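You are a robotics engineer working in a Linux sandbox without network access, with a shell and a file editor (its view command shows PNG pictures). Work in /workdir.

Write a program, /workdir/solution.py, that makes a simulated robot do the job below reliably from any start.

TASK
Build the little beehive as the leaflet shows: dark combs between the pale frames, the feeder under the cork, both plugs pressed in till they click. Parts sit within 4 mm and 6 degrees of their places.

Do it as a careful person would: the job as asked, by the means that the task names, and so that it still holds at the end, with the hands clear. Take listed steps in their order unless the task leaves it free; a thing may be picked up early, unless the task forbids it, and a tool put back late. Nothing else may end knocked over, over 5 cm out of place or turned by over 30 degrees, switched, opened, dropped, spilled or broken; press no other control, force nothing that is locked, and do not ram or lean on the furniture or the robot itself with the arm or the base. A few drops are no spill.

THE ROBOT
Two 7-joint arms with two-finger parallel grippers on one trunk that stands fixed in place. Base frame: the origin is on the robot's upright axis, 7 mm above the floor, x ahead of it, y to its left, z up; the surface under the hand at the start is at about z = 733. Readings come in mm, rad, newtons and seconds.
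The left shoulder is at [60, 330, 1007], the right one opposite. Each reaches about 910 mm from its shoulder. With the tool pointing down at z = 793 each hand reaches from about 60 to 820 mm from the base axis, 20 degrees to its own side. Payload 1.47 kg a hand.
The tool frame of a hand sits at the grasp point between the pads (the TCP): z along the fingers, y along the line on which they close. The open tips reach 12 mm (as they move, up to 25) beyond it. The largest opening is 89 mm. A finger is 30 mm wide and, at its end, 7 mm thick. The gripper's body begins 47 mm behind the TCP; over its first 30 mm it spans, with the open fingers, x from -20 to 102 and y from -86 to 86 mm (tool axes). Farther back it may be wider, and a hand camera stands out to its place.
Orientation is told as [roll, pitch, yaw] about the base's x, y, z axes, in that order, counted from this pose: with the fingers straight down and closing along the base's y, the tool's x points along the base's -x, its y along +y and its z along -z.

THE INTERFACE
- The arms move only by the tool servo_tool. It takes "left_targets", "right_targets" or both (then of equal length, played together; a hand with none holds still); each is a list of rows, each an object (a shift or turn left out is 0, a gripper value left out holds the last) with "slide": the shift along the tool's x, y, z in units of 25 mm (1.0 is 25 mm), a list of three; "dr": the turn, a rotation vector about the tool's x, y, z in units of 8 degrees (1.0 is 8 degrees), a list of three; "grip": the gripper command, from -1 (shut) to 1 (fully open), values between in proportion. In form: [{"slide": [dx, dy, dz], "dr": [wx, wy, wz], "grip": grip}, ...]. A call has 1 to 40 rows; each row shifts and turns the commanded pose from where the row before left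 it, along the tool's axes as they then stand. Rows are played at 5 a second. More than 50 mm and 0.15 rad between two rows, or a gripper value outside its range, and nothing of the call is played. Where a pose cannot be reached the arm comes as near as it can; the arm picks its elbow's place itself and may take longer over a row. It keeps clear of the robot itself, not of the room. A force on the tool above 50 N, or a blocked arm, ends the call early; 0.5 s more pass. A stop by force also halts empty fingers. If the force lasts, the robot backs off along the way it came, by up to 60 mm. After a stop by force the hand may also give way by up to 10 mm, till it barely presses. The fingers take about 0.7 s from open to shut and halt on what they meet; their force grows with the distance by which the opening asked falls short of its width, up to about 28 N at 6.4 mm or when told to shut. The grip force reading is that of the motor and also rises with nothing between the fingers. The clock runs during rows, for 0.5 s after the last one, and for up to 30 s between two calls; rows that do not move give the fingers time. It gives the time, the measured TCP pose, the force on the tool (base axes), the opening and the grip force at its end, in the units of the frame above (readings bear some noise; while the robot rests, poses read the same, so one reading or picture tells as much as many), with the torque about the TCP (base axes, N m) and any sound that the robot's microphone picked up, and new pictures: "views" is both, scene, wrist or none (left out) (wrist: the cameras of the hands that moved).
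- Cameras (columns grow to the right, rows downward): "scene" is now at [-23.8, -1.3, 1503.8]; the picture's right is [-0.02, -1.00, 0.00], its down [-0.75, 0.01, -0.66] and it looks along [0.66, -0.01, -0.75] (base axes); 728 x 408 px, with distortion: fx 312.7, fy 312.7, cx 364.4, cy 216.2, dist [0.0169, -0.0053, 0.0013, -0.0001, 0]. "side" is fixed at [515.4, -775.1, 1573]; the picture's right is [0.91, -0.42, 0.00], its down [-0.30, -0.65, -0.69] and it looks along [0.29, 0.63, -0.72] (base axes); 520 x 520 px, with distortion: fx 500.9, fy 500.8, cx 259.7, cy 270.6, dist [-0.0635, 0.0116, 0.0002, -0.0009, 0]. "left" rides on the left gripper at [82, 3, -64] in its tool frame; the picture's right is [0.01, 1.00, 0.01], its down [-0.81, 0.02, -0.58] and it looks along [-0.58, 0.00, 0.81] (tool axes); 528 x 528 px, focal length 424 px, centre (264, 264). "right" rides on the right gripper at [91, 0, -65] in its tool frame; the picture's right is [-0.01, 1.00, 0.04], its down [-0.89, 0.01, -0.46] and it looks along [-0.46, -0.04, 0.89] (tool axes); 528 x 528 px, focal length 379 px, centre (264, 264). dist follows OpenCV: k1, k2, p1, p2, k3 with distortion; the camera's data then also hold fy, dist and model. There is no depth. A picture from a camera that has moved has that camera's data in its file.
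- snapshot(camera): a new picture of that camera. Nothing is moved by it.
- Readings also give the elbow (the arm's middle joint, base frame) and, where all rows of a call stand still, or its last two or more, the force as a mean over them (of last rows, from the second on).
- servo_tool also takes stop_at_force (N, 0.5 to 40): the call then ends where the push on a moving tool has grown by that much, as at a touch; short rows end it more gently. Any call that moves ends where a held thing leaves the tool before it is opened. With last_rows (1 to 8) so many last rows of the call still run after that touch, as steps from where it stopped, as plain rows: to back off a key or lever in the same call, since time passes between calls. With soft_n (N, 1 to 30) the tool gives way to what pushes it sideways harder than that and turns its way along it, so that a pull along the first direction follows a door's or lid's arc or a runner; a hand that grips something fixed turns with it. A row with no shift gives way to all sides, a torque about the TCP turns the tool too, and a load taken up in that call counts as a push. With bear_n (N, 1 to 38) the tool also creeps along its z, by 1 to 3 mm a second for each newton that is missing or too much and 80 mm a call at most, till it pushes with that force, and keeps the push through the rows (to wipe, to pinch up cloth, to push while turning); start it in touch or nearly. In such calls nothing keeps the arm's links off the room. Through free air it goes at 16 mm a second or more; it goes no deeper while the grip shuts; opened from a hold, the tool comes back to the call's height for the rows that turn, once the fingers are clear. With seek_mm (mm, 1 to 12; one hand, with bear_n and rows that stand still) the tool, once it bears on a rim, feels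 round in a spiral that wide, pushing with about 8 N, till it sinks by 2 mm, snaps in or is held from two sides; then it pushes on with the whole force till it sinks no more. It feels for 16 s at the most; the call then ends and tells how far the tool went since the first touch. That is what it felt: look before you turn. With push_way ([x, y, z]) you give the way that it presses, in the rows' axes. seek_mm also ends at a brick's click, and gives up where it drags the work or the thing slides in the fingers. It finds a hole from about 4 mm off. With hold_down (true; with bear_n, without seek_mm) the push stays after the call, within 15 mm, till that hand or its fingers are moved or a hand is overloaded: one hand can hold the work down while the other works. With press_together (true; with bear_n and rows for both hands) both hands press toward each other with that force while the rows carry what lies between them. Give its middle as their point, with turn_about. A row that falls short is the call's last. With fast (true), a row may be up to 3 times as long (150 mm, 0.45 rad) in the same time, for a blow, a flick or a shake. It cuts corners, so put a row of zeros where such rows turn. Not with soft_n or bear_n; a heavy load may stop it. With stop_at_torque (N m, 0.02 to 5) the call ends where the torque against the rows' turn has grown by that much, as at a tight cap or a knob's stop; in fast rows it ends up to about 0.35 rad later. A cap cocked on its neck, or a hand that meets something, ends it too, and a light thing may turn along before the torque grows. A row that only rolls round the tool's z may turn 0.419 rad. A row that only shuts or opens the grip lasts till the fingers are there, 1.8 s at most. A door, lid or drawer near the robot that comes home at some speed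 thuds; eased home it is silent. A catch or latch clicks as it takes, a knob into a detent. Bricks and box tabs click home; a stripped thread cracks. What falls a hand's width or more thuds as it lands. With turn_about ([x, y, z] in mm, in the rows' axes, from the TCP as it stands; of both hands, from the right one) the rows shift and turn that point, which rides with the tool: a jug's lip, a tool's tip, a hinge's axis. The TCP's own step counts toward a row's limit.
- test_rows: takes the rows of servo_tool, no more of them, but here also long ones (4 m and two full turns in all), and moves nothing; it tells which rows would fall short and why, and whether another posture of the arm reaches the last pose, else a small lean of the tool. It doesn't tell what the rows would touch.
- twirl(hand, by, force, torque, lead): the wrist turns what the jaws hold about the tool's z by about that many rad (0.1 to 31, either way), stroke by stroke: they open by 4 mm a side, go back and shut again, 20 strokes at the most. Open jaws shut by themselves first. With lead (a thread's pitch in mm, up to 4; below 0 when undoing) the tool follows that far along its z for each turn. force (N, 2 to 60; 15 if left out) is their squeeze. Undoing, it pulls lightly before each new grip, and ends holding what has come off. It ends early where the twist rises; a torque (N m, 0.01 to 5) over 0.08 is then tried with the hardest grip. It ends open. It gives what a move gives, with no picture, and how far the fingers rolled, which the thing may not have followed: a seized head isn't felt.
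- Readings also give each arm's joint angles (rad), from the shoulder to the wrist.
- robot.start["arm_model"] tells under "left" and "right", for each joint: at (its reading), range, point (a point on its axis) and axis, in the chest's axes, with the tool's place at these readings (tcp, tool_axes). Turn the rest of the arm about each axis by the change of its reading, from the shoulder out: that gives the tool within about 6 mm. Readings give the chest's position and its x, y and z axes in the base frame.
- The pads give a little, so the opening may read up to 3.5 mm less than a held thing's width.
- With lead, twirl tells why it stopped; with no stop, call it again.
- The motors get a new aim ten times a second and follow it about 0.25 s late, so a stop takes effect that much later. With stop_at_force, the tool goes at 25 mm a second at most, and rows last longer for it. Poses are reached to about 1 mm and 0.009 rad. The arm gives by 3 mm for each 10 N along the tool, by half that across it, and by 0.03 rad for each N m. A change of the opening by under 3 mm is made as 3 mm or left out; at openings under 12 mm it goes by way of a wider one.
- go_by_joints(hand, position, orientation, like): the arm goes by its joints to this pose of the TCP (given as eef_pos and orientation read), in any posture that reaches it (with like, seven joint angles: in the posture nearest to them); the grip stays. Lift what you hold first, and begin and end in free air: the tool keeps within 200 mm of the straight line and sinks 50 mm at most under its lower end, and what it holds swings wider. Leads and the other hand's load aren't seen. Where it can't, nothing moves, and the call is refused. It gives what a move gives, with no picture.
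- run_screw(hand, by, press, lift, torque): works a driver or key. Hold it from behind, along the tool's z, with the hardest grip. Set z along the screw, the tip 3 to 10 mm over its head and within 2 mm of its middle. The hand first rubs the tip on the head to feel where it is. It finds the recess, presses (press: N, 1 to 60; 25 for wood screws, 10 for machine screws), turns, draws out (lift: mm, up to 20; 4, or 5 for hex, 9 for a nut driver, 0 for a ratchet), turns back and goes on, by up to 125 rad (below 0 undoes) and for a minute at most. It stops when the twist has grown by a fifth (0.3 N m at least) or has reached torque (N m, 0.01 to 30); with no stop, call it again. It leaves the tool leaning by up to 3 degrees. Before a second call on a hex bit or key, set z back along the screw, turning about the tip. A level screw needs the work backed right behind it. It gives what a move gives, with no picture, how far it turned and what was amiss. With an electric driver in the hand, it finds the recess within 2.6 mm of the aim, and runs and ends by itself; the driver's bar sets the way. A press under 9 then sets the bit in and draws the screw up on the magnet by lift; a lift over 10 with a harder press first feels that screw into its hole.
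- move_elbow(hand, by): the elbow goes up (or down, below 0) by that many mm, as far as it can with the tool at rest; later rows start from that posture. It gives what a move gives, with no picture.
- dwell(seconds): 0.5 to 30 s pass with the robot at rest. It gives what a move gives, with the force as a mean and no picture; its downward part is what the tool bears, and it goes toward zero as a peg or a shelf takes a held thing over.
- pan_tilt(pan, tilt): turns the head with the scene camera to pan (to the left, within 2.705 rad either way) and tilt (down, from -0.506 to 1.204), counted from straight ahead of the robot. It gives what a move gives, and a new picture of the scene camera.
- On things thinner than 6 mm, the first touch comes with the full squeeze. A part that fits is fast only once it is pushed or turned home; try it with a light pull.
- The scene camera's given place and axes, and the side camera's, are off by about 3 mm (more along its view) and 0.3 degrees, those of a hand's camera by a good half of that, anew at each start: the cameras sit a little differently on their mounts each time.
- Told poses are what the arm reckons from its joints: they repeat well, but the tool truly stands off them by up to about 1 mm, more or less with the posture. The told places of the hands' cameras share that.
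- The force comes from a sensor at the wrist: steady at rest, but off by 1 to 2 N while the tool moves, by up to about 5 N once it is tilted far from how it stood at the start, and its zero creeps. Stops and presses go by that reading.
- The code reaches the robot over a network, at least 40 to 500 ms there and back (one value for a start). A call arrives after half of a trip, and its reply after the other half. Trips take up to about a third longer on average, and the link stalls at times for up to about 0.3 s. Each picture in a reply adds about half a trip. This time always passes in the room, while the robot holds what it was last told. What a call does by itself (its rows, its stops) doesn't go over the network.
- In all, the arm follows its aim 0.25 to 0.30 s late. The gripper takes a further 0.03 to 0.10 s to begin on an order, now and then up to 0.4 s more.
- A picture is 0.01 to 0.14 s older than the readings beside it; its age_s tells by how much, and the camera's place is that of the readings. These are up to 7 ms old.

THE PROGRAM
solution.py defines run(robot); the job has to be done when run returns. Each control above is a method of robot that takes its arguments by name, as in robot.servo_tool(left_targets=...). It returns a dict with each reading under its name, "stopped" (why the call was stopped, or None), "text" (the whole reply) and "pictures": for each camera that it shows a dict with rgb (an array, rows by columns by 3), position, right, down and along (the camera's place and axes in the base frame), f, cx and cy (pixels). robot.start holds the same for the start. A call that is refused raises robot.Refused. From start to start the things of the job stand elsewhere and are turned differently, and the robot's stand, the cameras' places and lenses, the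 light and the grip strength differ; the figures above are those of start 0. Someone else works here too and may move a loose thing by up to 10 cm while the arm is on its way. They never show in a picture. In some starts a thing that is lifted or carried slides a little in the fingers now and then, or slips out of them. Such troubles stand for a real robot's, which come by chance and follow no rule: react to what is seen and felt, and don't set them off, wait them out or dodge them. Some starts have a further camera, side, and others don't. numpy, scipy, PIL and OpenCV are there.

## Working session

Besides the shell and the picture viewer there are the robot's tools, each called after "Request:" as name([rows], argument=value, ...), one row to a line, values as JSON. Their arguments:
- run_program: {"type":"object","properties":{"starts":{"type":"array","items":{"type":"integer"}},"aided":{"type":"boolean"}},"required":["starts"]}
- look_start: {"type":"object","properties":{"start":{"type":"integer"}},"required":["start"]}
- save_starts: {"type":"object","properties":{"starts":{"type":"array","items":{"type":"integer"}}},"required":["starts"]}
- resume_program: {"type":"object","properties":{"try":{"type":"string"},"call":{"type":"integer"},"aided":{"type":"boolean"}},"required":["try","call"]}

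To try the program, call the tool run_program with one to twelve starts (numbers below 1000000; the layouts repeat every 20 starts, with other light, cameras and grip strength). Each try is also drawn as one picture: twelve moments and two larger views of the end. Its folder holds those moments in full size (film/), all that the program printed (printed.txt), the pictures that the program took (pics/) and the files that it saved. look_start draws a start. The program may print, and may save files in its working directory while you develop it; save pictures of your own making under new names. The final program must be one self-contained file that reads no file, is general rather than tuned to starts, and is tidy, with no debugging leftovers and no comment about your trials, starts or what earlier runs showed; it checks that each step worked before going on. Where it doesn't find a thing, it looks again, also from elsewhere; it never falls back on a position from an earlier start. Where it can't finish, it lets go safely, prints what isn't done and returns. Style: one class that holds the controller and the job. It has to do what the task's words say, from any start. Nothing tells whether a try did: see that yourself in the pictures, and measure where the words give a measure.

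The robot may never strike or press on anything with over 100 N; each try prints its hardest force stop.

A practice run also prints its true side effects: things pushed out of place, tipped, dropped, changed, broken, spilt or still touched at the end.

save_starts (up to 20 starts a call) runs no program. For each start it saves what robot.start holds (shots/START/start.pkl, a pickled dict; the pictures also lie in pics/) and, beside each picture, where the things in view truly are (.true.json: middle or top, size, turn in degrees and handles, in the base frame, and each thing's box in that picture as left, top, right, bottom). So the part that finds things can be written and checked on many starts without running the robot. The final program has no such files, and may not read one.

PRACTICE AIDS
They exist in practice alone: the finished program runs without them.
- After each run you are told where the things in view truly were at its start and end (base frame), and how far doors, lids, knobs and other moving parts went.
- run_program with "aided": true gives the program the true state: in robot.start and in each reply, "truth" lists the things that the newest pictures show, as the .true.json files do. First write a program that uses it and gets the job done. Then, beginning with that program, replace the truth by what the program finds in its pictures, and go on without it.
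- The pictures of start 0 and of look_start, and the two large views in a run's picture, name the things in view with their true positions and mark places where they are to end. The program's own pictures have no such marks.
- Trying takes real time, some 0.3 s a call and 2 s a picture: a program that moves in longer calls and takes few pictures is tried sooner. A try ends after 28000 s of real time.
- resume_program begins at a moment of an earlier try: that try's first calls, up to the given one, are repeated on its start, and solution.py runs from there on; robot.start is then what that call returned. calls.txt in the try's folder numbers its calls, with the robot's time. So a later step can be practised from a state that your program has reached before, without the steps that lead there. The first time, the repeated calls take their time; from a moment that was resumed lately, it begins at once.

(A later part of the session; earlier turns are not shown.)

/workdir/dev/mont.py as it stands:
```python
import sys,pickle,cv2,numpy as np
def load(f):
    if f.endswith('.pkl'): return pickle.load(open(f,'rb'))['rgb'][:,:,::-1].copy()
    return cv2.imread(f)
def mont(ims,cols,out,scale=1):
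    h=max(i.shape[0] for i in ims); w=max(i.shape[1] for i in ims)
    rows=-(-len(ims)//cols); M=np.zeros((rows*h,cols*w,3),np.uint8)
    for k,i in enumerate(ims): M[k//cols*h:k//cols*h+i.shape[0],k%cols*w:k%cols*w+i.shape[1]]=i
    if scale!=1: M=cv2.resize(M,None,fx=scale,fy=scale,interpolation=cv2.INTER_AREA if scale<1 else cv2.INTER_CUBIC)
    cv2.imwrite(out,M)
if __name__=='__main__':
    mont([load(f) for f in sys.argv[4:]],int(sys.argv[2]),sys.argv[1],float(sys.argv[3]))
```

```bash
cd /workdir; cat src/70_handling.py src/80_job.py; cat dev/trace.py
```

```text
    # ------------------------------------------------------------ taking and setting down

    def take(self, part, pick):
        """Closes the fingers on a part, checking on the way that it still lies where it did."""
        hand, grip = pick.hand, pick.grip
        self.travel(hand, pick.joints, grip.opening)
        spread = (1, 1, 0, 0, 0, 0.4 * bool(part.form.symmetry))
        for height, step, options in ((40, 20, {}), (0, 4, dict(stop_at_force=6))):
            self.reach(hand, shift(z=height) @ part.pose @ grip.tool, step, **options)
            result = self.match(part, [self.picture(hand)], part.pose, spread)
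            if not is_sure(result, 0) or apart(result.pose, part.pose)[0] > 3.5:
                raise RuntimeError(f"the {part.name} is no longer where it was")
        self.set_gap(hand, 0)
        if not -4.5 < self.gap(hand) - grip.width < 3:
            raise RuntimeError(f"the fingers missed the {part.name}")
        tool = self.tool(hand)
        along = (inverse(tool) @ result.pose @ grip.tool)[:3, 3] * [1, 0, 1]
        guess = tool @ shift(*along) @ inverse(grip.tool)
        result = self.match(part, [self.picture(hand)], guess, (0.6, 0.6, 0, 0.3, 0.3, 0.3), shift(*tool[:3, 3]))
        self.held = SimpleNamespace(part=part, hand=hand, grip=grip, width=self.gap(hand), origin=part.pose,
                                    pose=inverse(tool) @ (result.pose if is_sure(result, 0.1) else guess))

    def watch(self):
        """Measures how the held part sits in the fingers, in which it may have slid down or swung round."""
        held = self.held
        view = self.picture(held.hand)
        closing = view.tool[:2, 1]
        pads = flat(*apply(view.tool, [0, 0, tip_of(held.width) - 8]), np.arctan2(-closing[0], closing[1]))
        results = [self.match(held.part, [view], view.tool @ held.pose, spread, pads) for spread in
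                   ((0.2, 0.2, 0, 0.7, 0.7, 0.3), (0.2, 0.2, 6, 1.5, 5, 0.3), (5, 1, 5, 2, 9, 1))]
        result = results[np.argmax([result.quality for result in results] - np.array([0, 0.05, 0.16]))]
        if is_sure(result, 0.05):
            held.pose = inverse(view.tool) @ result.pose
        held.part.pose = view.tool @ held.pose
        return view

    def over(self, goal, height):
        """The tool pose that holds the part at a height over a goal."""
        return shift(z=height) @ goal @ inverse(self.held.pose)

    def lift(self, height):
        hand = self.held.hand
        start = self.aims[hand]
        self.sweep(hand, [shift(z=z) @ start for z in (3, 7, *np.linspace(13, height, int(height / 14) + 1))])
        self.watch()

    def carry(self, goal):
        """Brings the held part over a goal."""
        held = self.held
        put = self.put(held.part, held.hand, SimpleNamespace(tool=inverse(held.pose), width=held.width), goal,
                       self.joints(held.hand))
        if put is None:
            raise RuntimeError(f"the {held.part.name} sits badly in the fingers")
        held.pose = held.pose @ turn(z=-put.yaw)
        path = self.low_path(put.joints)
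        if path is None:
            self.travel(held.hand, put.joints)
        elif self.sweep(held.hand, path):
            raise RuntimeError("the arm was stopped on its way")
        self.watch()

    def touch_down(self, goal, short=-3.0):
        """Lowers the held part on a goal till it bears, or to `short` over it. Gives the height that is left."""
        hand = self.held.hand
        self.glide(hand, self.over(goal, short), 1.5, stop_at_force=5)
        return self.tool(hand)[2, 3] - self.over(goal, 0)[2, 3]

    def release(self):
        """Opens the fingers as far as there is room, and draws them up."""
        held, self.held = self.held, None
        tool = self.tool(held.hand)
        held.part.pose = tool @ held.pose
        gaps = np.arange(held.width + 3.5, held.grip.opening + 0.1)
        free = [gap for gap in gaps if self.room(tool[None], finger_boxes(gap), [held.part])[0] > 1]
        self.set_gap(held.hand, max(free, default=held.width + 3.5 + 6 * (held.part.kind not in FRAMES)))
        self.glide(held.hand, shift(z=15) @ self.aims[held.hand], 3)
        self.glide(held.hand, shift(z=10) @ self.aims[held.hand] @ shift(z=-35))

    def set_down(self, spot):
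        self.carry(spot)
        self.reach(self.held.hand, self.over(spot, 8), 5, stop_at_force=6)
        self.touch_down(spot)
        self.release()

    def aim_at_seat(self):
        """Brings the held part down to just over its seat, checking that the hive still stands there."""
        part, hand = self.held.part, self.held.hand
        base, entry = self.parts[STEPS[part.name][0]], ENTRY[part.kind] * self.scale
        off_wall = part.kind == "slide"
        self.reach(hand, self.over(self.seat(part) @ shift(y=-30 * off_wall), RISE[part.kind]), 10)
        self.reach(hand, self.over(self.seat(part) @ shift(y=-5 * off_wall), entry + 10), 5, stop_at_force=6)
        result = self.match(base, [self.watch()], base.pose, (0.7, 0.7, 0, 0, 0, 0.2))
        if result.pieces > 60 and result.quality < 0.25:
            raise RuntimeError(f"the {base.name} is no longer where it was")
        if result.pieces > 60 and is_sure(result, 0.3):
            self.shift_part(base, result.pose)

    def insert(self):
        """Lowers the held part into its seat, feeling round for it if it lands on a rim."""
        held, part, hand = self.held, self.held.part, self.held.hand
        entry = ENTRY[part.kind] * self.scale
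        for offset in search_pattern(part.kind):
            goal = self.seat(part) @ offset
            short, enough = dict(plug=(3, entry - 3), cork=(4, entry + 3)).get(part.kind, (-3, min(0.5 * entry, 5)))
            if part.kind in FRAMES:
                short = self.hang_height(part, inverse(held.pose), held.width)
                enough = max(short, 0) + 4.5
            if part.kind == "slide":
                goals = np.array([goal @ turn(x=lean * DEG) for lean in (1, 2, 3, 4, 5)])
                room = self.room(goals @ inverse(held.pose), finger_boxes(held.width), [part])
                goal = goals[np.argmax(np.minimum(room, 1))]
            self.reach(hand, self.over(goal, entry + 3), 3)
            if self.touch_down(goal, short) < enough:
                return
            self.glide(hand, self.over(goal, entry + 7), 4)
            self.watch()
        raise RuntimeError(f"the {part.name} did not go into its seat")

    # ------------------------------------------------------------ work with the finger tips

    def touch_top(self, part, pick):
        """Brings the shut fingers down on a part."""
        self.travel(pick.hand, pick.joints, 0)
        tool = part.pose @ pick.grip.tool
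        self.reach(pick.hand, shift(z=8) @ tool, 10)
        if not self.glide(pick.hand, shift(z=-12) @ tool, 2, stop_at_force=5):
            raise RuntimeError(f"the fingers missed the {part.name}")

    def press_home(self, part):
        """Presses on a plug that stands in its hole."""
        picks = self.picks(part, part.pose, self.touches(part))
        if not picks:
            raise RuntimeError(f"no hand can press the {part.name}")
        self.touch_top(part, picks[0])
        self.bear(picks[0].hand, 20, hold_down=True)
        self.bear(picks[0].hand, 38, hold_down=True)
        self.glide(picks[0].hand, shift(z=45) @ self.aims[picks[0].hand])

    def draw_near(self, part):
        """Slides a part that no hand can take over the table to where there is more reach and room."""
        box = bounds(part.form.boxes)[None]
        least = min(8, self.room(part.pose[None], box, [part])[0] - 0.5)
        for pick in self.picks(part, part.pose, self.touches(part))[:8]:
            goals = np.array([shift(far * np.cos(angle), far * np.sin(angle)) @ part.pose
                              for far in range(40, 201, 20) for angle in np.arange(24) * np.pi / 12])
            goals = self.free_places(part, goals, 10)
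            stretch = norm(goals[:, :2, 3] - self.arms[pick.hand].shoulder[:2])
            costs = (np.maximum(np.abs(stretch - 540), 110) + 0.2 * norm((goals - part.pose)[:, :2, 3])
                     - self.room(goals, box, [part]))
            for goal in goals[np.argsort(costs)]:
                path = np.array(steps_between(part.pose, goal, 7))
                if (self.room(path, box, [part]).min() > least and self.picks(part, goal, [(pick.hand, pick.grip)])
                        and self.picks(part, path[len(path) // 2], [(pick.hand, pick.grip)])):
                    self.touch_top(part, pick)
                    self.bear(pick.hand, 10, [self.aims[pick.hand]] * 4
                              + list(path @ inverse(part.pose) @ self.aims[pick.hand]))
                    self.glide(pick.hand, shift(z=45) @ self.aims[pick.hand])
                    part.pose = goal
                    return
        raise RuntimeError(f"no hand can get at the {part.name}")
    # ------------------------------------------------------------ the job

    def bring_floor(self):
        """Slides the floor by a cleat to where both hands reach it."""
        floor = self.parts["floor"]
        self.locate(floor)
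        stops = self.way_to_site()
        if not stops:
            return True
        ways = [(pick.cost + put.cost + norm(pick.joints - put.joints), pick)
                for pick in self.picks(floor, floor.pose, self.grips(floor))
                if (put := self.put(floor, pick.hand, pick.grip, stops[-1]))]
        if not ways:
            raise RuntimeError("no hand can slide the floor")
        self.take(floor, min(ways, key=lambda item: item[0])[1])
        for stop in stops:
            self.glide(self.held.hand, self.over(stop, 0.5), 8)
        self.release()
        return False

    def is_seated(self, part):
        """Looks whether a part sits in its seat."""
        views = self.look_at(part)
        base = self.parts[STEPS[part.name][0]]
        if not self.track(base, views, (2, 2, 0, 0, 0, 0.7)) and part.kind != "roof":
            self.locate(base)
        seat, turning = self.seat(part), 0.7 * bool(part.form.symmetry)
        result = self.match(part, views, seat, (1.5, 1.5, 0, 0, 0, turning))
        loose = self.match(part, views, shift(z=2) @ seat, (1.5, 1.5, 4, 2, 2, turning))
        corners = corners_of(part.form.boxes)
        raised = (apply(loose.pose, corners) - apply(seat, corners))[:, 2].max() > min(4, 0.5 * ENTRY[part.kind])
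        if raised and loose.quality > result.quality + 0.08:
            result = loose
        if is_sure(result):
            part.pose = result.pose
        return is_sure(result) and result is not loose and apart(result.pose, seat)[0] < 3.4

    def add(self, part):
        """One go at bringing a part to its seat. Tells whether it sits there now."""
        if self.troubled:
            self.locate(self.parts[STEPS[part.name][0]])
        self.locate(part)
        if part.kind not in PLUGS or not self.is_in_hole(part):
            pick, spot = self.plan(part)
            if pick is None:
                self.draw_near(part)
                return False
            self.take(part, pick)
            self.lift(RISE[part.kind])
            if spot is not None:
                self.set_down(spot)
                return False
            self.carry(self.seat(part))
            self.aim_at_seat()
            self.clicked = False
            self.insert()
            if part.kind in PLUGS:
                self.bear(pick.hand, 22, hold_down=True)
            self.release()
        if part.kind in PLUGS:
            self.press_home(part)
        return self.is_seated(part) and (self.clicked or part.kind not in PLUGS)

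    def is_in_hole(self, part):
        x, y, z = (part.pose - self.seat(part))[:3, 3]
        return np.hypot(x, y) < 4 and z < ENTRY[part.kind] * self.scale - 2

    def back_off(self):
        """After a setback: lets go of what is held, and lifts the hand clear."""
        hand = self.busy
        if self.held:
            self.glide(hand, shift(z=-250) @ self.tool(hand), 4, stop_at_force=4)
            self.release()
        elif hand and self.clearance(hand, self.joints(hand), self.gap(hand))[0] < 25:
            self.set_gap(hand, min(self.gap(hand) + 8, 89))
            self.glide(hand, shift(z=45) @ self.tool(hand), 8)

    def report(self, setback):
        print("Setback:", setback)
        self.troubled = True

    def persist(self, step, tries):
        self.troubled = False
        for _ in range(tries):
            try:
                if self.troubled:
                    self.back_off()
                if step():
                    return True
            except (RuntimeError, self.robot.Refused) as setback:
                self.report(setback)
        return False

    def stand_clear(self):
        self.back_off()
        if self.busy:
            self.park(self.busy)
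        return True

    def build(self):
        if self.persist(lambda: self.take_stock(self.survey()) is None, 2):
            self.persist(self.bring_floor, 4)
            for name in STEPS:
                if not self.persist(functools.partial(self.add, self.parts[name]), 5):
                    break
                self.built.append(name)
        self.persist(self.stand_clear, 4)
        missing = [name for name in STEPS if name not in self.built]
        print("Not in place: " + ", ".join(missing) if missing else "The hive is built.")


def run(robot):
    HiveBuilder(robot).build()


# ================= DEV TRACE
import pickle, time, traceback
np.set_printoptions(precision=1, suppress=True, linewidth=220)
KIND={'hive floor':'floor','yellow hive body':'body','pale wax frame':'pale','dark comb frame':'dark','green feeder':'feeder','crown board':'crown','blue entrance slide':'slide','zinc hive roof':'roof','cork bung':'cork','red cell plug':'plug'}
def six(M): return np.r_[M[:3,3], rotvec(M)/DEG]
class Spy:
    def __init__(s, robot, owner): s.r=robot; s.o=owner; s.start=robot.start; s.Refused=robot.Refused
    def __getattr__(s, name):
        f=getattr(s.r,name); o=s.o
        def g(**kw):
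            o.calls+=1
            try: r=f(**kw)
            except s.Refused as e: o.calls-=1; o.log('REFUSED',name,e); raise
            if name=='snapshot': o.truth=r.get('truth'); return r
            h=kw.get('hand') or ('left' if 'left_targets' in kw else 'right')
            extra={k:v for k,v in r.items() if k not in s.start and 'mean' not in k and 'joints allow' not in k and 'stopped in' not in k}
            rows=kw.get(h+'_targets',[]); d=np.sum([x.get('slide',[0,0,0]) for x in rows],0)*25 if rows else ''
            dq=np.abs(np.array(r[h+'_joint angles'])-kw['like']).max() if 'like' in kw else 0
            o.line=('   .',name[0]+h[0],d,*[f'{k[:4]}{v:g}' for k,v in kw.items() if isinstance(v,(int,float))],'at',np.array(r[h+'_eef_pos']),'F',np.array(r[h+'_ft_force']),'g',r[h+'_finger_gap'],f'DQ {dq:.2f}' if dq>.15 else '',(r['stopped'] or '').split(';')[0].split(': ')[-1].replace('the force on the tool changed by as much as was asked','TOUCH'),extra or '')
            return r
        return g
class Traced(HiveBuilder):
    def __init__(s, robot):
        s.calls=0; s.f=open('log.txt','w'); s.vs=[]; s.ms=[]; s.truth=None; s.states=[]
        super().__init__(Spy(robot,s))
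    def log(s,*a): print(s.calls,*['['+' '.join(f'{y+0:g}' for y in x.round(1))+']' if isinstance(x,np.ndarray) else x for x in a if not (isinstance(x,str) and not x)],file=s.f,flush=True)
    def note(s,reply,hand,aim):
        s.reading=reply; s.log(*s.line,*(('off',np.r_[s.tool(hand)[:3,3]-aim[:3,3],apart(aim,s.tool(hand))[1]/DEG]) if aim is not None else ())); return super().note(reply,hand,aim)
    def picture(s,hand):
        v=super().picture(hand); v.id=len(s.vs); v.truth=s.truth
        s.vs.append(dict(hand=hand,stated=v.stated,pose=v.pose,f=v.f,centre=v.centre,fingers=v.fingers,truth=s.truth,call=s.calls)); return v
    def match(s,part,views,guess,spread,pivot=None):
        r=super().match(part,views,guess,spread,pivot)
        mid=bounds(part.form.boxes).mean(0); c=apply(r.pose,mid); ts=[t for t in views[-1].truth or [] if KIND.get(t['name'])==part.kind]; e=''
        if ts: t=min(ts,key=lambda t:norm(c-t['centre'])); e=f"err {' '.join(f'{y:.1f}' for y in c-t['centre'])} tilt {tilt_of(r.pose)/DEG:.1f}/{t['tilt']}"
        P=shift(*apply(guess,mid)) if pivot is None else pivot
        s.log(f'  m{len(s.ms)}',part.name,'held' if pivot is not None else '',f'v{views[0].id}+{len(views)-1} q {r.quality:.2f} w {r.weakest:.2f} n {r.pieces:.0f} d',six(inverse(P)@r.pose@inverse(guess)@P),e,'' if is_sure(r) else 'UNSURE')
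        s.ms.append(dict(name=part.name,views=[v.id for v in views],guess=guess,spread=spread,pivot=pivot,pose=r.pose,q=r.quality,w=r.weakest,n=r.pieces,poses={p.name:p.pose for p in s.others()}))
        return r
    def state(s): return {**{k:getattr(s,k) for k in ('table','scale','mounts','mount_errors','table_edge','busy')},'built':list(s.built),'poses':{p.name:p.pose for p in s.others()},'call':s.calls,'reading':{k:v for k,v in s.reading.items() if k!='pictures'},'arms':s.arms}
    def add(s,part): s.states.append(s.state()); return super().add(part)
    def is_seated(s,part,*a):
        r=super().is_seated(part,*a); s.log('SEAT',part.name,r,six(inverse(s.seat(part))@part.pose)); return r
    def watch(s,*a):
        b=s.held.pose; r=super().watch(*a); P=shift(z=16); d=six(inverse(P)@s.held.pose@inverse(b)@P)
        if norm(d)>2.5 or b is s.held.pose: s.log('BLIND' if b is s.held.pose else 'SLID',s.held.part.name,d)
        return r
    def take(s,part,pick):
        s.log('TAKE',part.name,pick.hand,f'cost {pick.cost:.1f} lean {180-tilt_of(part.pose@pick.grip.tool)/DEG:.0f} width {pick.grip.width:.1f}','t',s.reading['time']); return super().take(part,pick)
    def touch_down(s,*a,**k):
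        r=super().touch_down(*a,**k); s.log(f' DOWN {s.held.part.name} left {r:.1f}'); return r
    def report(s,e):
        s.log('SETBACK',e); return super().report(e)
    def low_path(s,goal):
        t=time.time(); p=super().low_path(goal); h=s.held.hand
        s.pred=p and follow(s.arms[h],s.joints(h),p)[-1]
        s.log(' PATH',*((len(p),f'top {max(x[2,3] for x in p)-max(p[0][2,3],p[-1][2,3]):.0f}',f'dq {abs(s.pred-goal).max():.2f}') if p else ('NOPATH',)),f'{time.time()-t:.1f}s'); return p
    def carry(s,goal):
        super().carry(goal)
        if s.pred is not None: s.log(' PRED',(s.joints(s.held.hand)-s.pred)*10)
    def dump(s): pickle.dump(dict(vs=s.vs,ms=s.ms,states=s.states+[s.state()]),open('trace.pkl','wb'))
def run(robot):
    b=Traced(robot); t0=time.time()
    try: b.build()
    except Exception: print(traceback.format_exc()[-600:]); b.log(traceback.format_exc())
    b.dump(); print(f"t {b.reading['time']:.0f} real {time.time()-t0:.0f} calls {b.calls} pics {len(b.vs)}")
```

```bash
cd /workdir; cat dev/L.py | head -80; cat dev/sm.sh; grep -n "TAKE\|SETBACK\|SEAT\|NOPATH\|DOWN\|SLID\|BLIND" runs/024_start12/log.txt | cut -c1-110 | tail -50
```

```text
import os; os.environ['OMP_NUM_THREADS']=os.environ['OPENBLAS_NUM_THREADS']='1'
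import sys,glob,pickle,time,functools
sys.path.insert(0,'/workdir/dev')
_src=''.join(open(f).read() for f in sorted(glob.glob('/workdir/src/[1-8]*.py'))); open('/tmp/all.py','w').write(_src); exec(compile(_src,'/tmp/all.py','exec'))
from mont import mont
np.set_printoptions(precision=2,suppress=True,linewidth=200)
cv2.setNumThreads(1)
KIND={'hive floor':'floor','yellow hive body':'body','pale wax frame':'pale','dark comb frame':'dark','green feeder':'feeder','crown board':'crown','blue entrance slide':'slide','zinc hive roof':'roof','cork bung':'cork','red cell plug':'plug'}
def scaled(s): return np.diag([s,s,s,1.])
def mview(p):
    v=make_view(p); v.rgb=p['rgb']; return v
def survey(s):
    st,out=pickle.load(open(glob.glob(f'/workdir/runs/00[89]_start{s}/survey.pkl')[0],'rb'))
    vs=[]
    for c,r in out[:-1]:
        v=mview(r['pictures'][c]); v.hand=c; vs.append(v)
    tr={}
    for c,r in out:
        for t in r['truth']:
            if t['name'] in KIND: tr[(t['name'],tuple(np.round(np.array(t['centre'])/1)))]=t
    return st,vs,list(tr.values())
def draw(v,items,k=2,im=None):
    if im is None:
        im=cv2.resize(v.rgb[:,:,::-1],None,fx=k,fy=k,interpolation=cv2.INTER_CUBIC); im=(255*(im/255.)**.75).astype(np.uint8)
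    for form,M,solids in items:
        C=inverse(v.pose)@M; e=visible_edges(v,form,C,solids)
        for p in project(v,apply(C,e[:,:3])): cv2.circle(im,tuple(np.round(((p+.5)*k-.5)*16).astype(int)),14,(255,255,0),-1,cv2.LINE_AA,4)
    return im
P12=pickle.load(open('/workdir/dev/meas.pkl','rb'))
def v12(name,run='006'):
    p=pickle.load(open(f'/workdir/runs/{run}_start12/{name}.pkl','rb')); v=mview(p); st=p['state']
    h='L' if norm(p['position']-st['left_eef_pos'])<norm(p['position']-st['right_eef_pos']) else 'R'
    v.pose=v.stated@twist([P12[h+c] for c in 'xyz']+[P12[h+c]*DEG for c in 'abc']); v.hand=dict(L='left',R='right')[h]; v.state=st; v.truth=p['truth']
    v.tool=shift(*st[v.hand+'_eef_pos']); v.tool[:3,:3]=Rotation.from_euler('xyz',st[v.hand+'_orientation']).as_matrix(); v.tool=v.tool@TOOL_DOWN
    return v
def p12(c): return flat(P12[c+'x'],P12[c+'y'],P12['z'],P12.get(c+'a',0)*DEG)
def tune(name,obs,rng=4,absax=(0,1)):
    """obs: (view, form, M, solids). scans each distinct coordinate."""
    E=[];S=[];O=[];J=[]; R=int(rng*3)+3
    for v,f,M,sol in obs:
        C=inverse(v.pose)@M; e=visible_edges(v,f,C,sol)
        if len(e)<3: continue
        *w,sl=trace(v,e,C); s,o=edge_peaks(v,*w,R); E.append(e);S.append(s*np.minimum(1,norm(w[1])/6)[:,None]);O.append(o);J.append(sl.reshape(-1,3,4)[:,:,3]@C[:3,:3])
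    E,S,O,J=map(np.vstack,(E,S,O,J)); straight=(abs(E[:,3:])>1e-6).sum(1)==1
    groups=[]
    if len(f.profile):
        r=norm(E[:,:2])
        for val in np.unique(r.round(2)): groups.append(('r',val,(abs(r-val)<.01)*(J[:,:2]*E[:,:2]).sum(1)/r))
    for a in range(3):
        if len(f.profile) and a<2: continue
        c=(abs(E[:,a]) if a in absax else E[:,a]).round(2); ok=(straight|(a==2))&(abs(E[:,3+a])<1e-6)
        for val in np.unique(c[ok]):
            m=ok&(c==val)
            if m.sum()>25: groups.append(('xyz'[a],val,m*J[:,a]*(np.sign(E[:,a]) if a in absax else 1)))
    d=np.zeros(len(groups)); q=d.copy(); G=np.array([g[2] for g in groups]); ds=np.arange(-rng,rng+.01,.1)
    for it in range(3):
        for k in range(len(G)):
            m=G[k]!=0; base=(d@G-d[k]*G[k])[m]; Sm,Om=S[m],O[m]
            sc=[(Sm/(1+(Om-(base+x*G[k][m])[:,None])**2)**2).max(1).mean()-.002*abs(x) for x in ds]; d[k]=ds[np.argmax(sc)]; q[k]=max(sc)
    print(name,'; '.join(f'{g[0]} {g[1]}->{g[1]+x:.1f} ({qq:.2f})' for g,x,qq in zip(groups,d,q)))
def refit(views,form,M,sig,solids=(),**kw):
    sig=np.array(sig,float); sig[3:]*=DEG; c=shift(*bounds(form.boxes).mean(0))
    pose=lambda x: M@c@twist(x*sig)@inverse(c)
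    r=fit([(v,form,list(solids)) for v in views],lambda x:[inverse(v.pose)@pose(x) for v in views],6,**kw)
    return pose(r.values),r
def offline(s):
    st,vs,tr=survey(s); B=HiveBuilder(SimpleNamespace(start=st))
    for h in HANDS: B.mounts[h]=inverse(B.tool(h))@make_view(st['pictures'][h]).pose
    for v in vs: v.fingers=(v.pose@inverse(B.mounts[v.hand]),finger_boxes(89)+[[-1.5],[1.5]]); v.tool=v.fingers[0]
    return B,vs,tr
def terr(B,p,tr):
    c=apply(p.pose,bounds(p.form.boxes).mean(0)); ts=[t for t in tr if KIND.get(t['name'])==p.kind]
    if not ts: return c.round(0)
    t=min(ts,key=lambda t:norm(c-t['centre'])); n=p.form.symmetry
    return np.r_[c-t['centre'],wrap((yaw_of(p.pose)-t['yaw']*DEG)*n)/DEG/max(n,1)].round(1)
def calibrated(s):
    B,vs,tr=offline(s); B.table,B.scale,B.mount_errors,poses=pickle.load(open(f'/tmp/cal{s}.pkl','rb'))
    for k,p in poses.items(): B.add_part(k,p)
    for v in vs: v.pose=v.stated@B.mount_errors[v.hand]
    return B,vs,tr
#!/bin/sh
for d in /workdir/runs/$1*; do echo "== $(basename $d): $(grep -E 'SLID|BLIND|SETBACK|SEAT.*False|REFUSED|DOWN' $d/log.txt | sed -E 's/^[0-9]+ +DOWN (.).*left /\1/; s/RuntimeError: //' | cut -c1-70 | tr '\n' ';')"; done
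59:38 TAKE floor left cost 0.1 lean 0 width 10.0 t 76.0
82:62 TAKE body right cost 0.6 lean 25 width 12.2 t 118.6
97:73 SETBACK the body slipped out of the fingers
116:94 TAKE body right cost 0.7 lean 15 width 12.2 t 164.7
129:104  PATH NOPATH 0.1s
143:112  DOWN body left 1.4
153:120 SEAT body True [-0.2 -0.6 0 0 0 -0.4]
158:125 TAKE slide left cost 0.7 lean 8 width 59.5 t 211.5
185:142  DOWN slide left 28.2
192:146  DOWN slide left 1.4
203:155 SEAT slide True [-0.8 0.6 0 0 0 0]
208:160 TAKE pale 1 right cost 0.4 lean 0 width 19.0 t 268.9
237:179  DOWN pale 1 left 16.6
245:184  DOWN pale 1 left 7.3
255:192 SEAT pale 1 True [-0.7 -0.1 0 0 0 -0.1]
259:196 TAKE dark 1 right cost 0.5 lean 0 width 19.0 t 324.6
286:213  DOWN dark 1 left 4.8
296:221 SEAT dark 1 True [-0.5 -0.8 0 0 0 0]
301:226 TAKE dark 2 right cost 0.4 lean 0 width 19.0 t 374.7
329:244  DOWN dark 2 left 4.3
339:252 SEAT dark 2 True [-0.6 0.6 0 0 0 -0.1]
343:256 TAKE dark 3 right cost 0.1 lean 0 width 19.0 t 422.9
370:273  DOWN dark 3 left 5.1
380:281 SEAT dark 3 True [0.2 -0.5 0 0 0 -0.4]
384:285 TAKE pale 2 right cost 0.5 lean 0 width 19.0 t 470.0
411:302  DOWN pale 2 left 5.0
421:310 SEAT pale 2 True [1.5 -0.9 0 0 0 0]
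425:314 TAKE feeder right cost 0.1 lean 0 width 19.0 t 517.0
454:333  DOWN feeder left 1.6
464:341 SEAT feeder True [0.2 0.2 0 0 0 -0.1]
468:345 TAKE crown left cost 1.0 lean 25 width 11.5 t 576.0
496:363  DOWN crown left 1.6
513:375 SETBACK the arm found no free way
522:379 SETBACK the arm found no free way
538:391 SETBACK the arm found no free way
547:395 SETBACK the arm found no free way
556:404 TAKE crown left cost 0.3 lean 0 width 11.5 t 666.9
583:421  DOWN crown left 1.6
593:429 SEAT crown False [-0.3 -0.1 2.3 0.9 0.2 0]
```

```bash
cd /workdir; sed -n '494,556p;583,600p' runs/024_start12/log.txt | cut -c1-200
```

```text
362    . sl [-2.9 -0.2 6.4] at [413.9 58 909.7] F [0.5 -0.7 -0.8] g 12.1 off [-0.8 -0.3 0.7 0.4]
363    . sl [-5.2 0.1 10.8] stop5 at [414.7 58.1 901.6] F [0 -0.6 -0.3] g 12.1 TOUCH off [0 -0.2 4.6 0.3]
363  DOWN crown left 1.6
364    . sl [0 0 0] at [414.8 58 901.6] F [0.1 -0.4 0] g 32.4 off [0.1 -0.1 0 0]
365    . sl [6.4 -0.1 -13.6] at [414.9 58.4 916.5] F [0 -0.2 0.3] g 32.4 off [0.2 0.3 -0.1 0.1]
366    . sl [4.3 0 -44] at [399.2 57.4 958.1] F [0.1 -0.4 -0.5] g 32.4 off [-0.6 0.3 -0.2 0.1]
367    . sl [0 0 0] at [399.4 57.4 958.1] F [0 -0.3 -0.2] g 88.9 off [-0.4 0.3 -0.2 0]
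368    . gl at [395.4 39.1 1079] F [0.2 -0.7 0.5] g 88.9 off [-0.4 0 0.6 0.1]
369 REFUSED go_by_joints it found no way there; nothing moved
370    . gl at [344.6 -79.1 1059.9] F [0.1 -0.2 0.3] g 88.9 off [-0.9 -0.2 0.2 0.3]
370 REFUSED go_by_joints it found no way there; nothing moved
371    . gl at [299.6 -51.3 1119.8] F [1.3 -0.3 -0.1] g 88.9 off [-0.1 -0.1 0.6 0.3]
371 REFUSED go_by_joints it found no way there; nothing moved
372    . gl at [299.7 -51.1 1190.2] F [0.1 -0.4 0] g 88.9 off [0.1 0 0.6 0.2]
373    . gl at [299.6 -51.5 1119.4] F [0.2 -0.4 -0.2] g 88.9 off [-0.1 -0.3 0.2 0.1]
373 REFUSED go_by_joints it found no way there; nothing moved
374    . gl at [300.1 -51.5 1190] F [0 -1 0.1] g 88.9 off [0.1 0 0.7 0.2]
375    . gl at [300 -51.1 1250] F [0.5 -0.3 0] g 88.9 off [0.3 0.1 0.8 0.1]
375 REFUSED go_by_joints it found no way there; nothing moved
375 SETBACK the arm found no free way
375 REFUSED go_by_joints it found no way there; nothing moved
376    . gl at [329 -116.7 1078.1] F [0.1 -0.4 0.2] g 88.9 off [0.3 0.1 -0.3 0.4]
376 REFUSED go_by_joints it found no way there; nothing moved
377    . gl at [344.1 -155.4 1097.1] F [0.4 -0.9 -0.4] g 88.9 off [0.4 -0.1 -0.2 0.2]
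377 REFUSED go_by_joints it found no way there; nothing moved
378    . gl at [349.7 -176.8 1209.4] F [-0.4 -0.8 0] g 88.9 off [-0.3 0.2 -0.3 0.3]
379    . gl at [344.1 -155.4 1097.2] F [0.9 -0.8 0.3] g 88.9 off [0.4 -0.1 -0.1 0.1]
379 REFUSED go_by_joints it found no way there; nothing moved
379 SETBACK the arm found no free way
380    . gl at [353 -74.6 1049.2] F [0.5 -0.7 0.1] g 88.9 off [0.1 0.3 0 0.2]
382    . gl at [457.1 52.8 1075.5] F [0.3 -0.5 0.3] g 88.9 off [-0.4 0.2 0.5 0.2]
383   m211 body v128+1 q 0.67 w 0.66 n 513 d [0.2 -0.1 0 0 0 0] err -0.6 0.0 -0.5 tilt 0.2/0
384    . gl at [390.8 24 1079.3] F [0.1 -0.6 0.3] g 88.9 off [-0.6 -0.1 0.3 0.2]
385 REFUSED go_by_joints it found no way there; nothing moved
386    . gl at [325.2 -91.5 1058.2] F [0.3 -0.5 0.1] g 88.9 off [0.1 0.5 -0.1 0.3]
386 REFUSED go_by_joints it found no way there; nothing moved
387    . gl at [299.4 -50.8 1119.6] F [-0.5 -0.7 0.8] g 88.9 off [0.2 1 0.2 0.1]
387 REFUSED go_by_joints it found no way there; nothing moved
388    . gl at [299.4 -50.4 1190.9] F [0.2 -1 -0.1] g 88.9 off [0.1 0.4 0.9 0.1]
389    . gl at [299.6 -51.4 1119.6] F [0.1 -0.8 0] g 88.9 off [0.4 0.4 0.2 0.1]
389 REFUSED go_by_joints it found no way there; nothing moved
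390    . gl at [299.5 -51.2 1188.4] F [-0.1 -0.4 0.3] g 88.9 off [0.1 0 -0.7 0.1]
391    . gl at [299.8 -51.5 1249.4] F [0.5 -0.2 0] g 88.9 off [0.6 0.3 0 0.2]
391 REFUSED go_by_joints it found no way there; nothing moved
391 SETBACK the arm found no free way
391 REFUSED go_by_joints it found no way there; nothing moved
392    . gl at [328.9 -116.9 1078.1] F [0.3 -0.3 0.4] g 88.9 off [0.4 -0.2 -0.2 0.3]
392 REFUSED go_by_joints it found no way there; nothing moved
393    . gl at [343.8 -155.2 1096.3] F [0.3 -0.6 0.5] g 88.9 off [0.2 0 -0.7 0.3]
393 REFUSED go_by_joints it found no way there; nothing moved
394    . gl at [349.2 -176.9 1208.7] F [-0.3 -0.2 -0.1] g 88.9 off [0.1 0.3 -0.6 0.3]
395    . gl at [343.6 -155.5 1097.3] F [0 -0.9 0.6] g 88.9 off [0 -0.3 0.3 0.2]
395 REFUSED go_by_joints it found no way there; nothing moved
395 SETBACK the arm found no free way
396    . gl at [352.8 -74.2 1048.6] F [0.8 0.2 0.3] g 88.9 off [0.1 0.6 -0.4 0.2]
398    . gl at [457.2 52.8 1074.4] F [0.1 -0.2 0.6] g 88.9 off [-0.1 0 -0.6 0.2]
399   m212 body v131+1 q 0.66 w 0.62 n 514 d [-0.1 -0.1 0 0 0 0] err -0.7 -0.1 -0.5 tilt 0.2/0
400    . gl at [391.8 24.1 1077.8] F [-0.5 -0.9 0.2] g 88.9 off [0 0 -0.6 0.2]
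401 REFUSED go_by_joints it found no way there; nothing moved
402    . gl at [325.2 -91.7 1057.7] F [-0.1 -0.5 0.7] g 88.9 off [-0.1 0.1 0 0.3]
403    . gl at [331.8 -100.9 1009] F [-0.3 -0.7 -0.7] g 88.9 off [0.2 1.2 -0.2 0.2]
404   m213 crown v133+1 q 0.77 w 0.75 n 457 d [0.1 -0.5 0 0 0 -0.1] err -0.8 -0.0 -0.4 tilt 0.1/0
404 TAKE crown left cost 0.3 lean 0 width 11.5 t 666.9
421  DOWN crown left 1.6
422    . sl [0 0 0] at [425.1 -30.6 898.5] F [0 -0.2 0.5] g 32.4 off [0 0 0 0.5]
423    . sl [0 0.1 -15] at [425 -30.3 914.2] F [-0.1 -0.4 0] g 32.4 off [-0.1 0.3 0.7 0.6]
424    . sl [0 0 -45] at [424.5 -30 959] F [0.5 -0.5 0.5] g 32.4 off [-0.6 0.8 0.5 0.6]
425    . sl [0 0 0] at [424.6 -30 958.7] F [0.3 -0.5 0.5] g 88.9 off [-0.5 0.8 0.2 0.6]
426    . gl at [377.6 9.6 1075.5] F [0 -0.2 0.3] g 88.9 off [0 0.3 -0.2 0.1]
428    . gl at [512 150.9 1009.3] F [0.4 -0.3 0] g 88.9 off [-0.5 -0.2 0.2 0.3]
429   m227 body v141+1 q 0.63 w 0.64 n 607 d [-0.3 -0.4 0 0 0 -0.1] err -0.5 -0.1 -0.5 tilt 0.2/0
429   m228 crown v141+1 q 0.46 w 0.51 n 457 d [-0.3 -1 0 0 0 0.1] err -1.1 -0.6 -2.0 tilt 0.2/0
429   m229 crown v141+1 q 0.77 w 0.71 n 487 d [0.2 -0.2 0.3 -0.2 0.9 0] err -0.5 0.2 0.3 tilt 0.8/0
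429 SEAT crown False [-0.3 -0.1 2.3 0.9 0.2 0]
430    . gl at [249.3 600.4 1100.4] F [0.2 -0.7 0.6] g 88.9 off [-0.7 0.4 0.4 0.2]
```

```bash
cd /workdir; for d in runs/024* runs/016*; do echo "$(basename $d): $(grep -h 'DOWN \(body\|crown\|roof\|slide\)' $d/log.txt | sed -E 's/^[0-9]+ +DOWN //; s/left //' | tr '\n' ';') | $(grep -h -B2 'SEAT crown' $d/log.txt | grep ' m[0-9]' | sed -E 's/.* q ([0-9.]+) .* d (.*) tilt.*/\1 \2/' | tr '\n' ';')"; done | cut -c1-330; grep -c REFUSED runs/0{16,24}*/log.txt | tr '\n' ' '; grep -h "PATH" runs/024*/log.txt | grep -c NOPATH;  grep -h "PATH" runs/024*/log.txt | wc -l
```

```text
024_start12: body 1.4;slide 28.2;slide 1.4;crown 1.6;crown 1.6; | 0.46 [-0.3 -1 0 0 0 0.1] err -1.1 -0.6 -2.0;0.77 [0.2 -0.2 0.3 -0.2 0.9 0] err -0.5 0.2 0.3;
024_start15: body -0.3;slide 26.5;slide -0.4; | 
024_start16: body -1.1;slide -0.5; | 
024_start17:  | 
024_start18: body -0.1;slide 25.6;slide -0.5;crown 2.8;crown 5.7;crown 0.7;roof -0.7; | 0.62 [-0.9 0.3 0 0 0 -0.1] err -1.5 -0.3 0.6;0.64 [-0.1 0 -2.7 -0.2 0.8 0] err -0.7 -0.6 -0.0;
024_start19: body 0.4;slide 0.8;crown 6.1;crown 4.9;crown 3.1;crown 6.8;crown 7.0;crown 1.3;roof -0.2; | 0.58 [0.7 -0.9 0 0 0 0] err -0.1 -0.0 -1.1;0.71 [0.6 -0.9 -0.8 0.4 -0.1 0] err -0.2 -0.0 0.1;
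024_start5: body 1.2;slide 1.5;crown 1.5;roof 1.3; | 0.59 [0.8 0.5 0 0 0 0] err -0.3 -1.1 -1.2;0.67 [0.8 0.6 -1.1 0 0.3 -0.1] err -0.3 -1.0 -0.4;
024_start8: body -1.6;body -1.4;slide -0.9;crown 3.1;crown -0.2;roof 0.4; | 0.65 [-0.5 0.6 0 0 0 -0.2] err -0.3 -1.7 -0.2;0.77 [-0.5 0.5 -0.9 -0.2 -0.1 -0.2] err -0.3 -1.8 0.9;
016_start0: body -0.8;slide 1.3;slide 2.0;crown 7.2;crown 6.1;crown 7.1;crown 7.1;crown 6.9;crown 7.2;crown 6.5;crown 6.7;crown 7.1;crown 7.3;crown 6.8;crown 7.0;crown 6.0;crown 7.4;crown 6.9;crown 7.6;crown 7.7;crown 6.9;crown 7.5;crown 7.6;crown 6.7;crown 7.1;crown 6.5;crown 7.0;crown 6.3;crown 6.4;crown 6.9;crown 6.9;crown 6.
016_start10:  | 
016_start11: body 1.0;slide 25.8;slide 26.4;slide -0.6;crown 0.2; | 0.69 [0.8 0.2 0 -0.3 -0.3 0.1] err -1.2 0.6 0.3;0.77 [0.9 0.1 0.8 -0.3 -0.3 0.1] err -1.1 0.6 1.1;
016_start13: body -1.4;slide 0.5;crown 1.5;roof -0.0; | 0.62 [0.7 -0.5 0 -0.2 0 -0.1] err -0.3 -0.5 -1.4;0.80 [0.7 -0.2 1.1 0 -0.2 0.1] err -0.4 -0.2 -0.3;
016_start14: body 2.7;slide -0.9; | 
016_start2: body -2.0;slide -0.7;crown 0.2; | 0.75 [0.3 0.5 0 -0.5 0.1 0.2] err -0.2 0.7 -0.6;0.75 [0.3 0.5 0.2 -0.5 0.2 0.2] err -0.3 0.7 -0.5;
016_start5: body 0.6;slide 30.7;slide 30.7;slide 29.8;slide 30.6;slide 2.7;crown 6.7;crown 6.6;crown 6.6;crown 6.3;crown 7.5;crown 6.2;crown 6.4;crown 6.6;crown 6.4;crown 6.5;crown 6.4;crown 5.8;crown 6.0;crown 5.7;crown 6.0;crown 6.0;crown 5.7;crown 4.2;crown 6.6;crown 5.1; | 
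016_start6: body 0.2;slide 26.4;slide 26.3;slide -1.9;crown 1.5;crown 1.0;roof -0.5; | 0.56 [0.4 -1.8 0 0.7 -0.6 0.1] err 1.4 -0.5 -3.5;0.80 [-0.6 -1.5 3.6 -1.5 0.2 -0.4] err 0.4 -0.3 0.1;0.75 [-0.3 -0.3 0 -0.1 -0.4 0.2] err -0.2 0.1 -0.5;0.78 [0.2 -0.3 0.5 0.1 0.1 0.3] err 0.4 0.1 0.1;
016_start8: body -0.0;slide 30.6;slide 25.2;slide -1.5;crown -0.1; | 0.72 [-0.6 -0.3 0 -0.2 0 0] err -0.6 -1.1 0.6;0.77 [-0.6 -0.4 0.6 -0.4 0 -0.1] err -0.6 -1.2 1.2;
016_start9: body -0.9;slide -0.1; | 
runs/016_start0/log.txt:0 runs/016_start10/log.txt:0 runs/016_start11/log.txt:0 runs/016_start13/log.txt:3 runs/016_start14/log.txt:3 runs/016_start2/log.txt:0 runs/016_start5/log.txt:2 runs/016_start6/log.txt:0 runs/016_start8/log.txt:2 runs/016_start9/log.txt:5 runs/024_start12/log.txt:19 runs/024_start15/log.txt:0 runs/024_start16/log.txt:0 runs/024_start17/log.txt:0 runs/024_start18/log.txt:0 runs/024_start19/log.txt:0 runs/024_start5/log.txt:0 runs/024_start8/log.txt:0 1
77
```

```bash
cd /workdir; grep -n "SETBACK" runs/024_start17/log.txt; awk 'NR>=55' runs/024_start17/log.txt | grep -v " \. g[lr] " | cut -c1-170 | sed -n 15,50p
```

```text
87:66 SETBACK the body is no longer where it was
102:81 SETBACK the body is no longer where it was
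117:96 SETBACK the body is no longer where it was
132:111 SETBACK the body is no longer where it was
147:126 SETBACK the body is no longer where it was
52    . sl [0.1 0 -45] at [503.8 -90.4 854.8] F [-0.3 -0.7 0] g 32.8 off [-0.2 0.6 -0.5 0.3]
53    . sl [0 0 0] at [504 -90.5 854.9] F [-0.4 -0.7 0.1] g 88.9 off [0 0.5 -0.4 0.3]
57   m41 floor v21+1 q 0.59 w 0.55 n 507 d [1.5 0.3 0 0 0 0.3] err -0.1 -0.9 -0.3 tilt 0.3/0
62   m42 body v23+1 q 0.69 w 0.59 n 980 d [0.3 0.2 0 0 0 0] err 0.2 0.1 0.1 tilt 0.0/0
62 TAKE body right cost 3.9 lean 45 width 11.4 t 106.9
63    . sr [0 0 0] at [800.7 -349 996.8] F [0.8 -0.2 0.2] g 32.8 off [0.1 -0.5 0.3 0.2]
65    . sr [-10.6 0 10.6] at [914.4 -240.4 897.3] F [0.7 -0.6 -0.6] g 32.8 off [0 0.1 -0.3 0.1]
66   m43 body v25+0 q 0.18 w 0.11 n 171 d [0.7 -0.2 0 0 0 -0.1] err 14.0 51.9 0.1 tilt 0.0/0 UNSURE
66 SETBACK the body is no longer where it was
67    . sr [0 0 0] at [914.4 -240.4 898.2] F [0.4 -0.4 0.1] g 40.7 off [0 0.1 0.6 0.1]
68    . sr [32.3 -0.2 -32.3] at [914.1 -240.6 943.3] F [0 -0.2 -0.4] g 40.7 off [-0.3 -0.2 0.1 0.1]
69    . sr [0 0 0] at [914.1 -240.6 943.3] F [0 -0.4 -0.4] g 88.9 off [-0.3 -0.2 0.1 0.1]
73   m44 floor v26+1 q 0.60 w 0.50 n 533 d [0.4 1.1 0 0 0 -0.2] err 0.3 0.2 -0.3 tilt 0.3/0
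77   m45 body v28+1 q 0.42 w 0.26 n 925 d [-15.5 0.7 0 0 0 0.2] err -2.3 52.8 0.1 tilt 0.0/0
77 TAKE body right cost 3.6 lean 45 width 11.4 t 127.3
78    . sr [0 0 0] at [800.6 -347.3 997] F [-0.1 -0.5 0] g 33.7 off [-0.1 0.8 0.1 0]
80    . sr [-10.6 0 10.6] at [898.7 -240.4 897.9] F [-0.1 -0.5 0.4] g 33.7 off [0.2 -0.6 0.3 0.1]
81   m46 body v30+0 q 0.29 w 0.14 n 173 d [-0.4 1 0 0 0 0.2] err -2.7 53.9 0.1 tilt 0.0/0 UNSURE
81 SETBACK the body is no longer where it was
82    . sr [0 0 0] at [898.5 -240.2 898.1] F [0.2 -0.6 0] g 41.6 off [0 -0.4 0.5 0.1]
83    . sr [32.1 0.3 -32.2] at [898.3 -241.3 944.1] F [0.4 -0.1 -0.4] g 41.6 off [-0.2 -1.1 1 0.1]
84    . sr [0 0 0] at [898.4 -241.2 944.2] F [0.3 -0.3 -0.5] g 88.9 off [-0.1 -1 1.1 0.1]
88   m47 floor v31+1 q 0.63 w 0.54 n 533 d [-0.5 -0.1 0 0 0 0] err -0.2 0.0 -0.3 tilt 0.3/0
92   m48 body v33+1 q 0.42 w 0.25 n 985 d [0.1 -0.4 0 0 0 0] err -2.2 52.5 0.1 tilt 0.0/0
92 TAKE body right cost 3.6 lean 45 width 11.4 t 148.5
93    . sr [0 0 0] at [785.2 -348.1 997] F [0.4 -0.4 0] g 32.8 off [0.3 -0.1 -0.2 0.2]
95    . sr [-10.6 0 10.6] at [898.7 -239.9 897.8] F [-0.1 -0.6 0] g 32.8 off [0 0.3 0.2 0.3]
96   m49 body v35+0 q 0.29 w 0.14 n 170 d [-0.2 -1 0 0 0 -0.1] err -2.4 51.5 0.1 tilt 0.0/0 UNSURE
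96 SETBACK the body is no longer where it was
97    . sr [0 0 0] at [898.6 -239.8 897.8] F [0 -0.3 -0.1] g 40.7 off [-0.1 0.4 0.2 0.3]
98    . sr [31.9 -0.4 -32] at [898.3 -239.5 942.4] F [0.1 -0.1 -0.3] g 40.7 off [-0.3 0.3 -0.4 0.1]
99    . sr [0 0 0] at [898.3 -239.5 942.4] F [0.2 0 -0.3] g 88.9 off [-0.3 0.3 -0.4 0.1]
103   m50 floor v36+1 q 0.64 w 0.56 n 533 d [0 0 0 0 0 0] err -0.2 0.0 -0.3 tilt 0.3/0
107   m51 body v38+1 q 0.43 w 0.26 n 982 d [-0.1 0 0 0 0 0] err -2.2 52.5 0.1 tilt 0.0/0
107 TAKE body right cost 3.6 lean 45 width 11.4 t 170.3
108    . sr [0 0 0] at [784.7 -347.7 996.9] F [0.3 -0.4 -0.2] g 33.7 off [-0.3 0.5 0.3 0.1]
```

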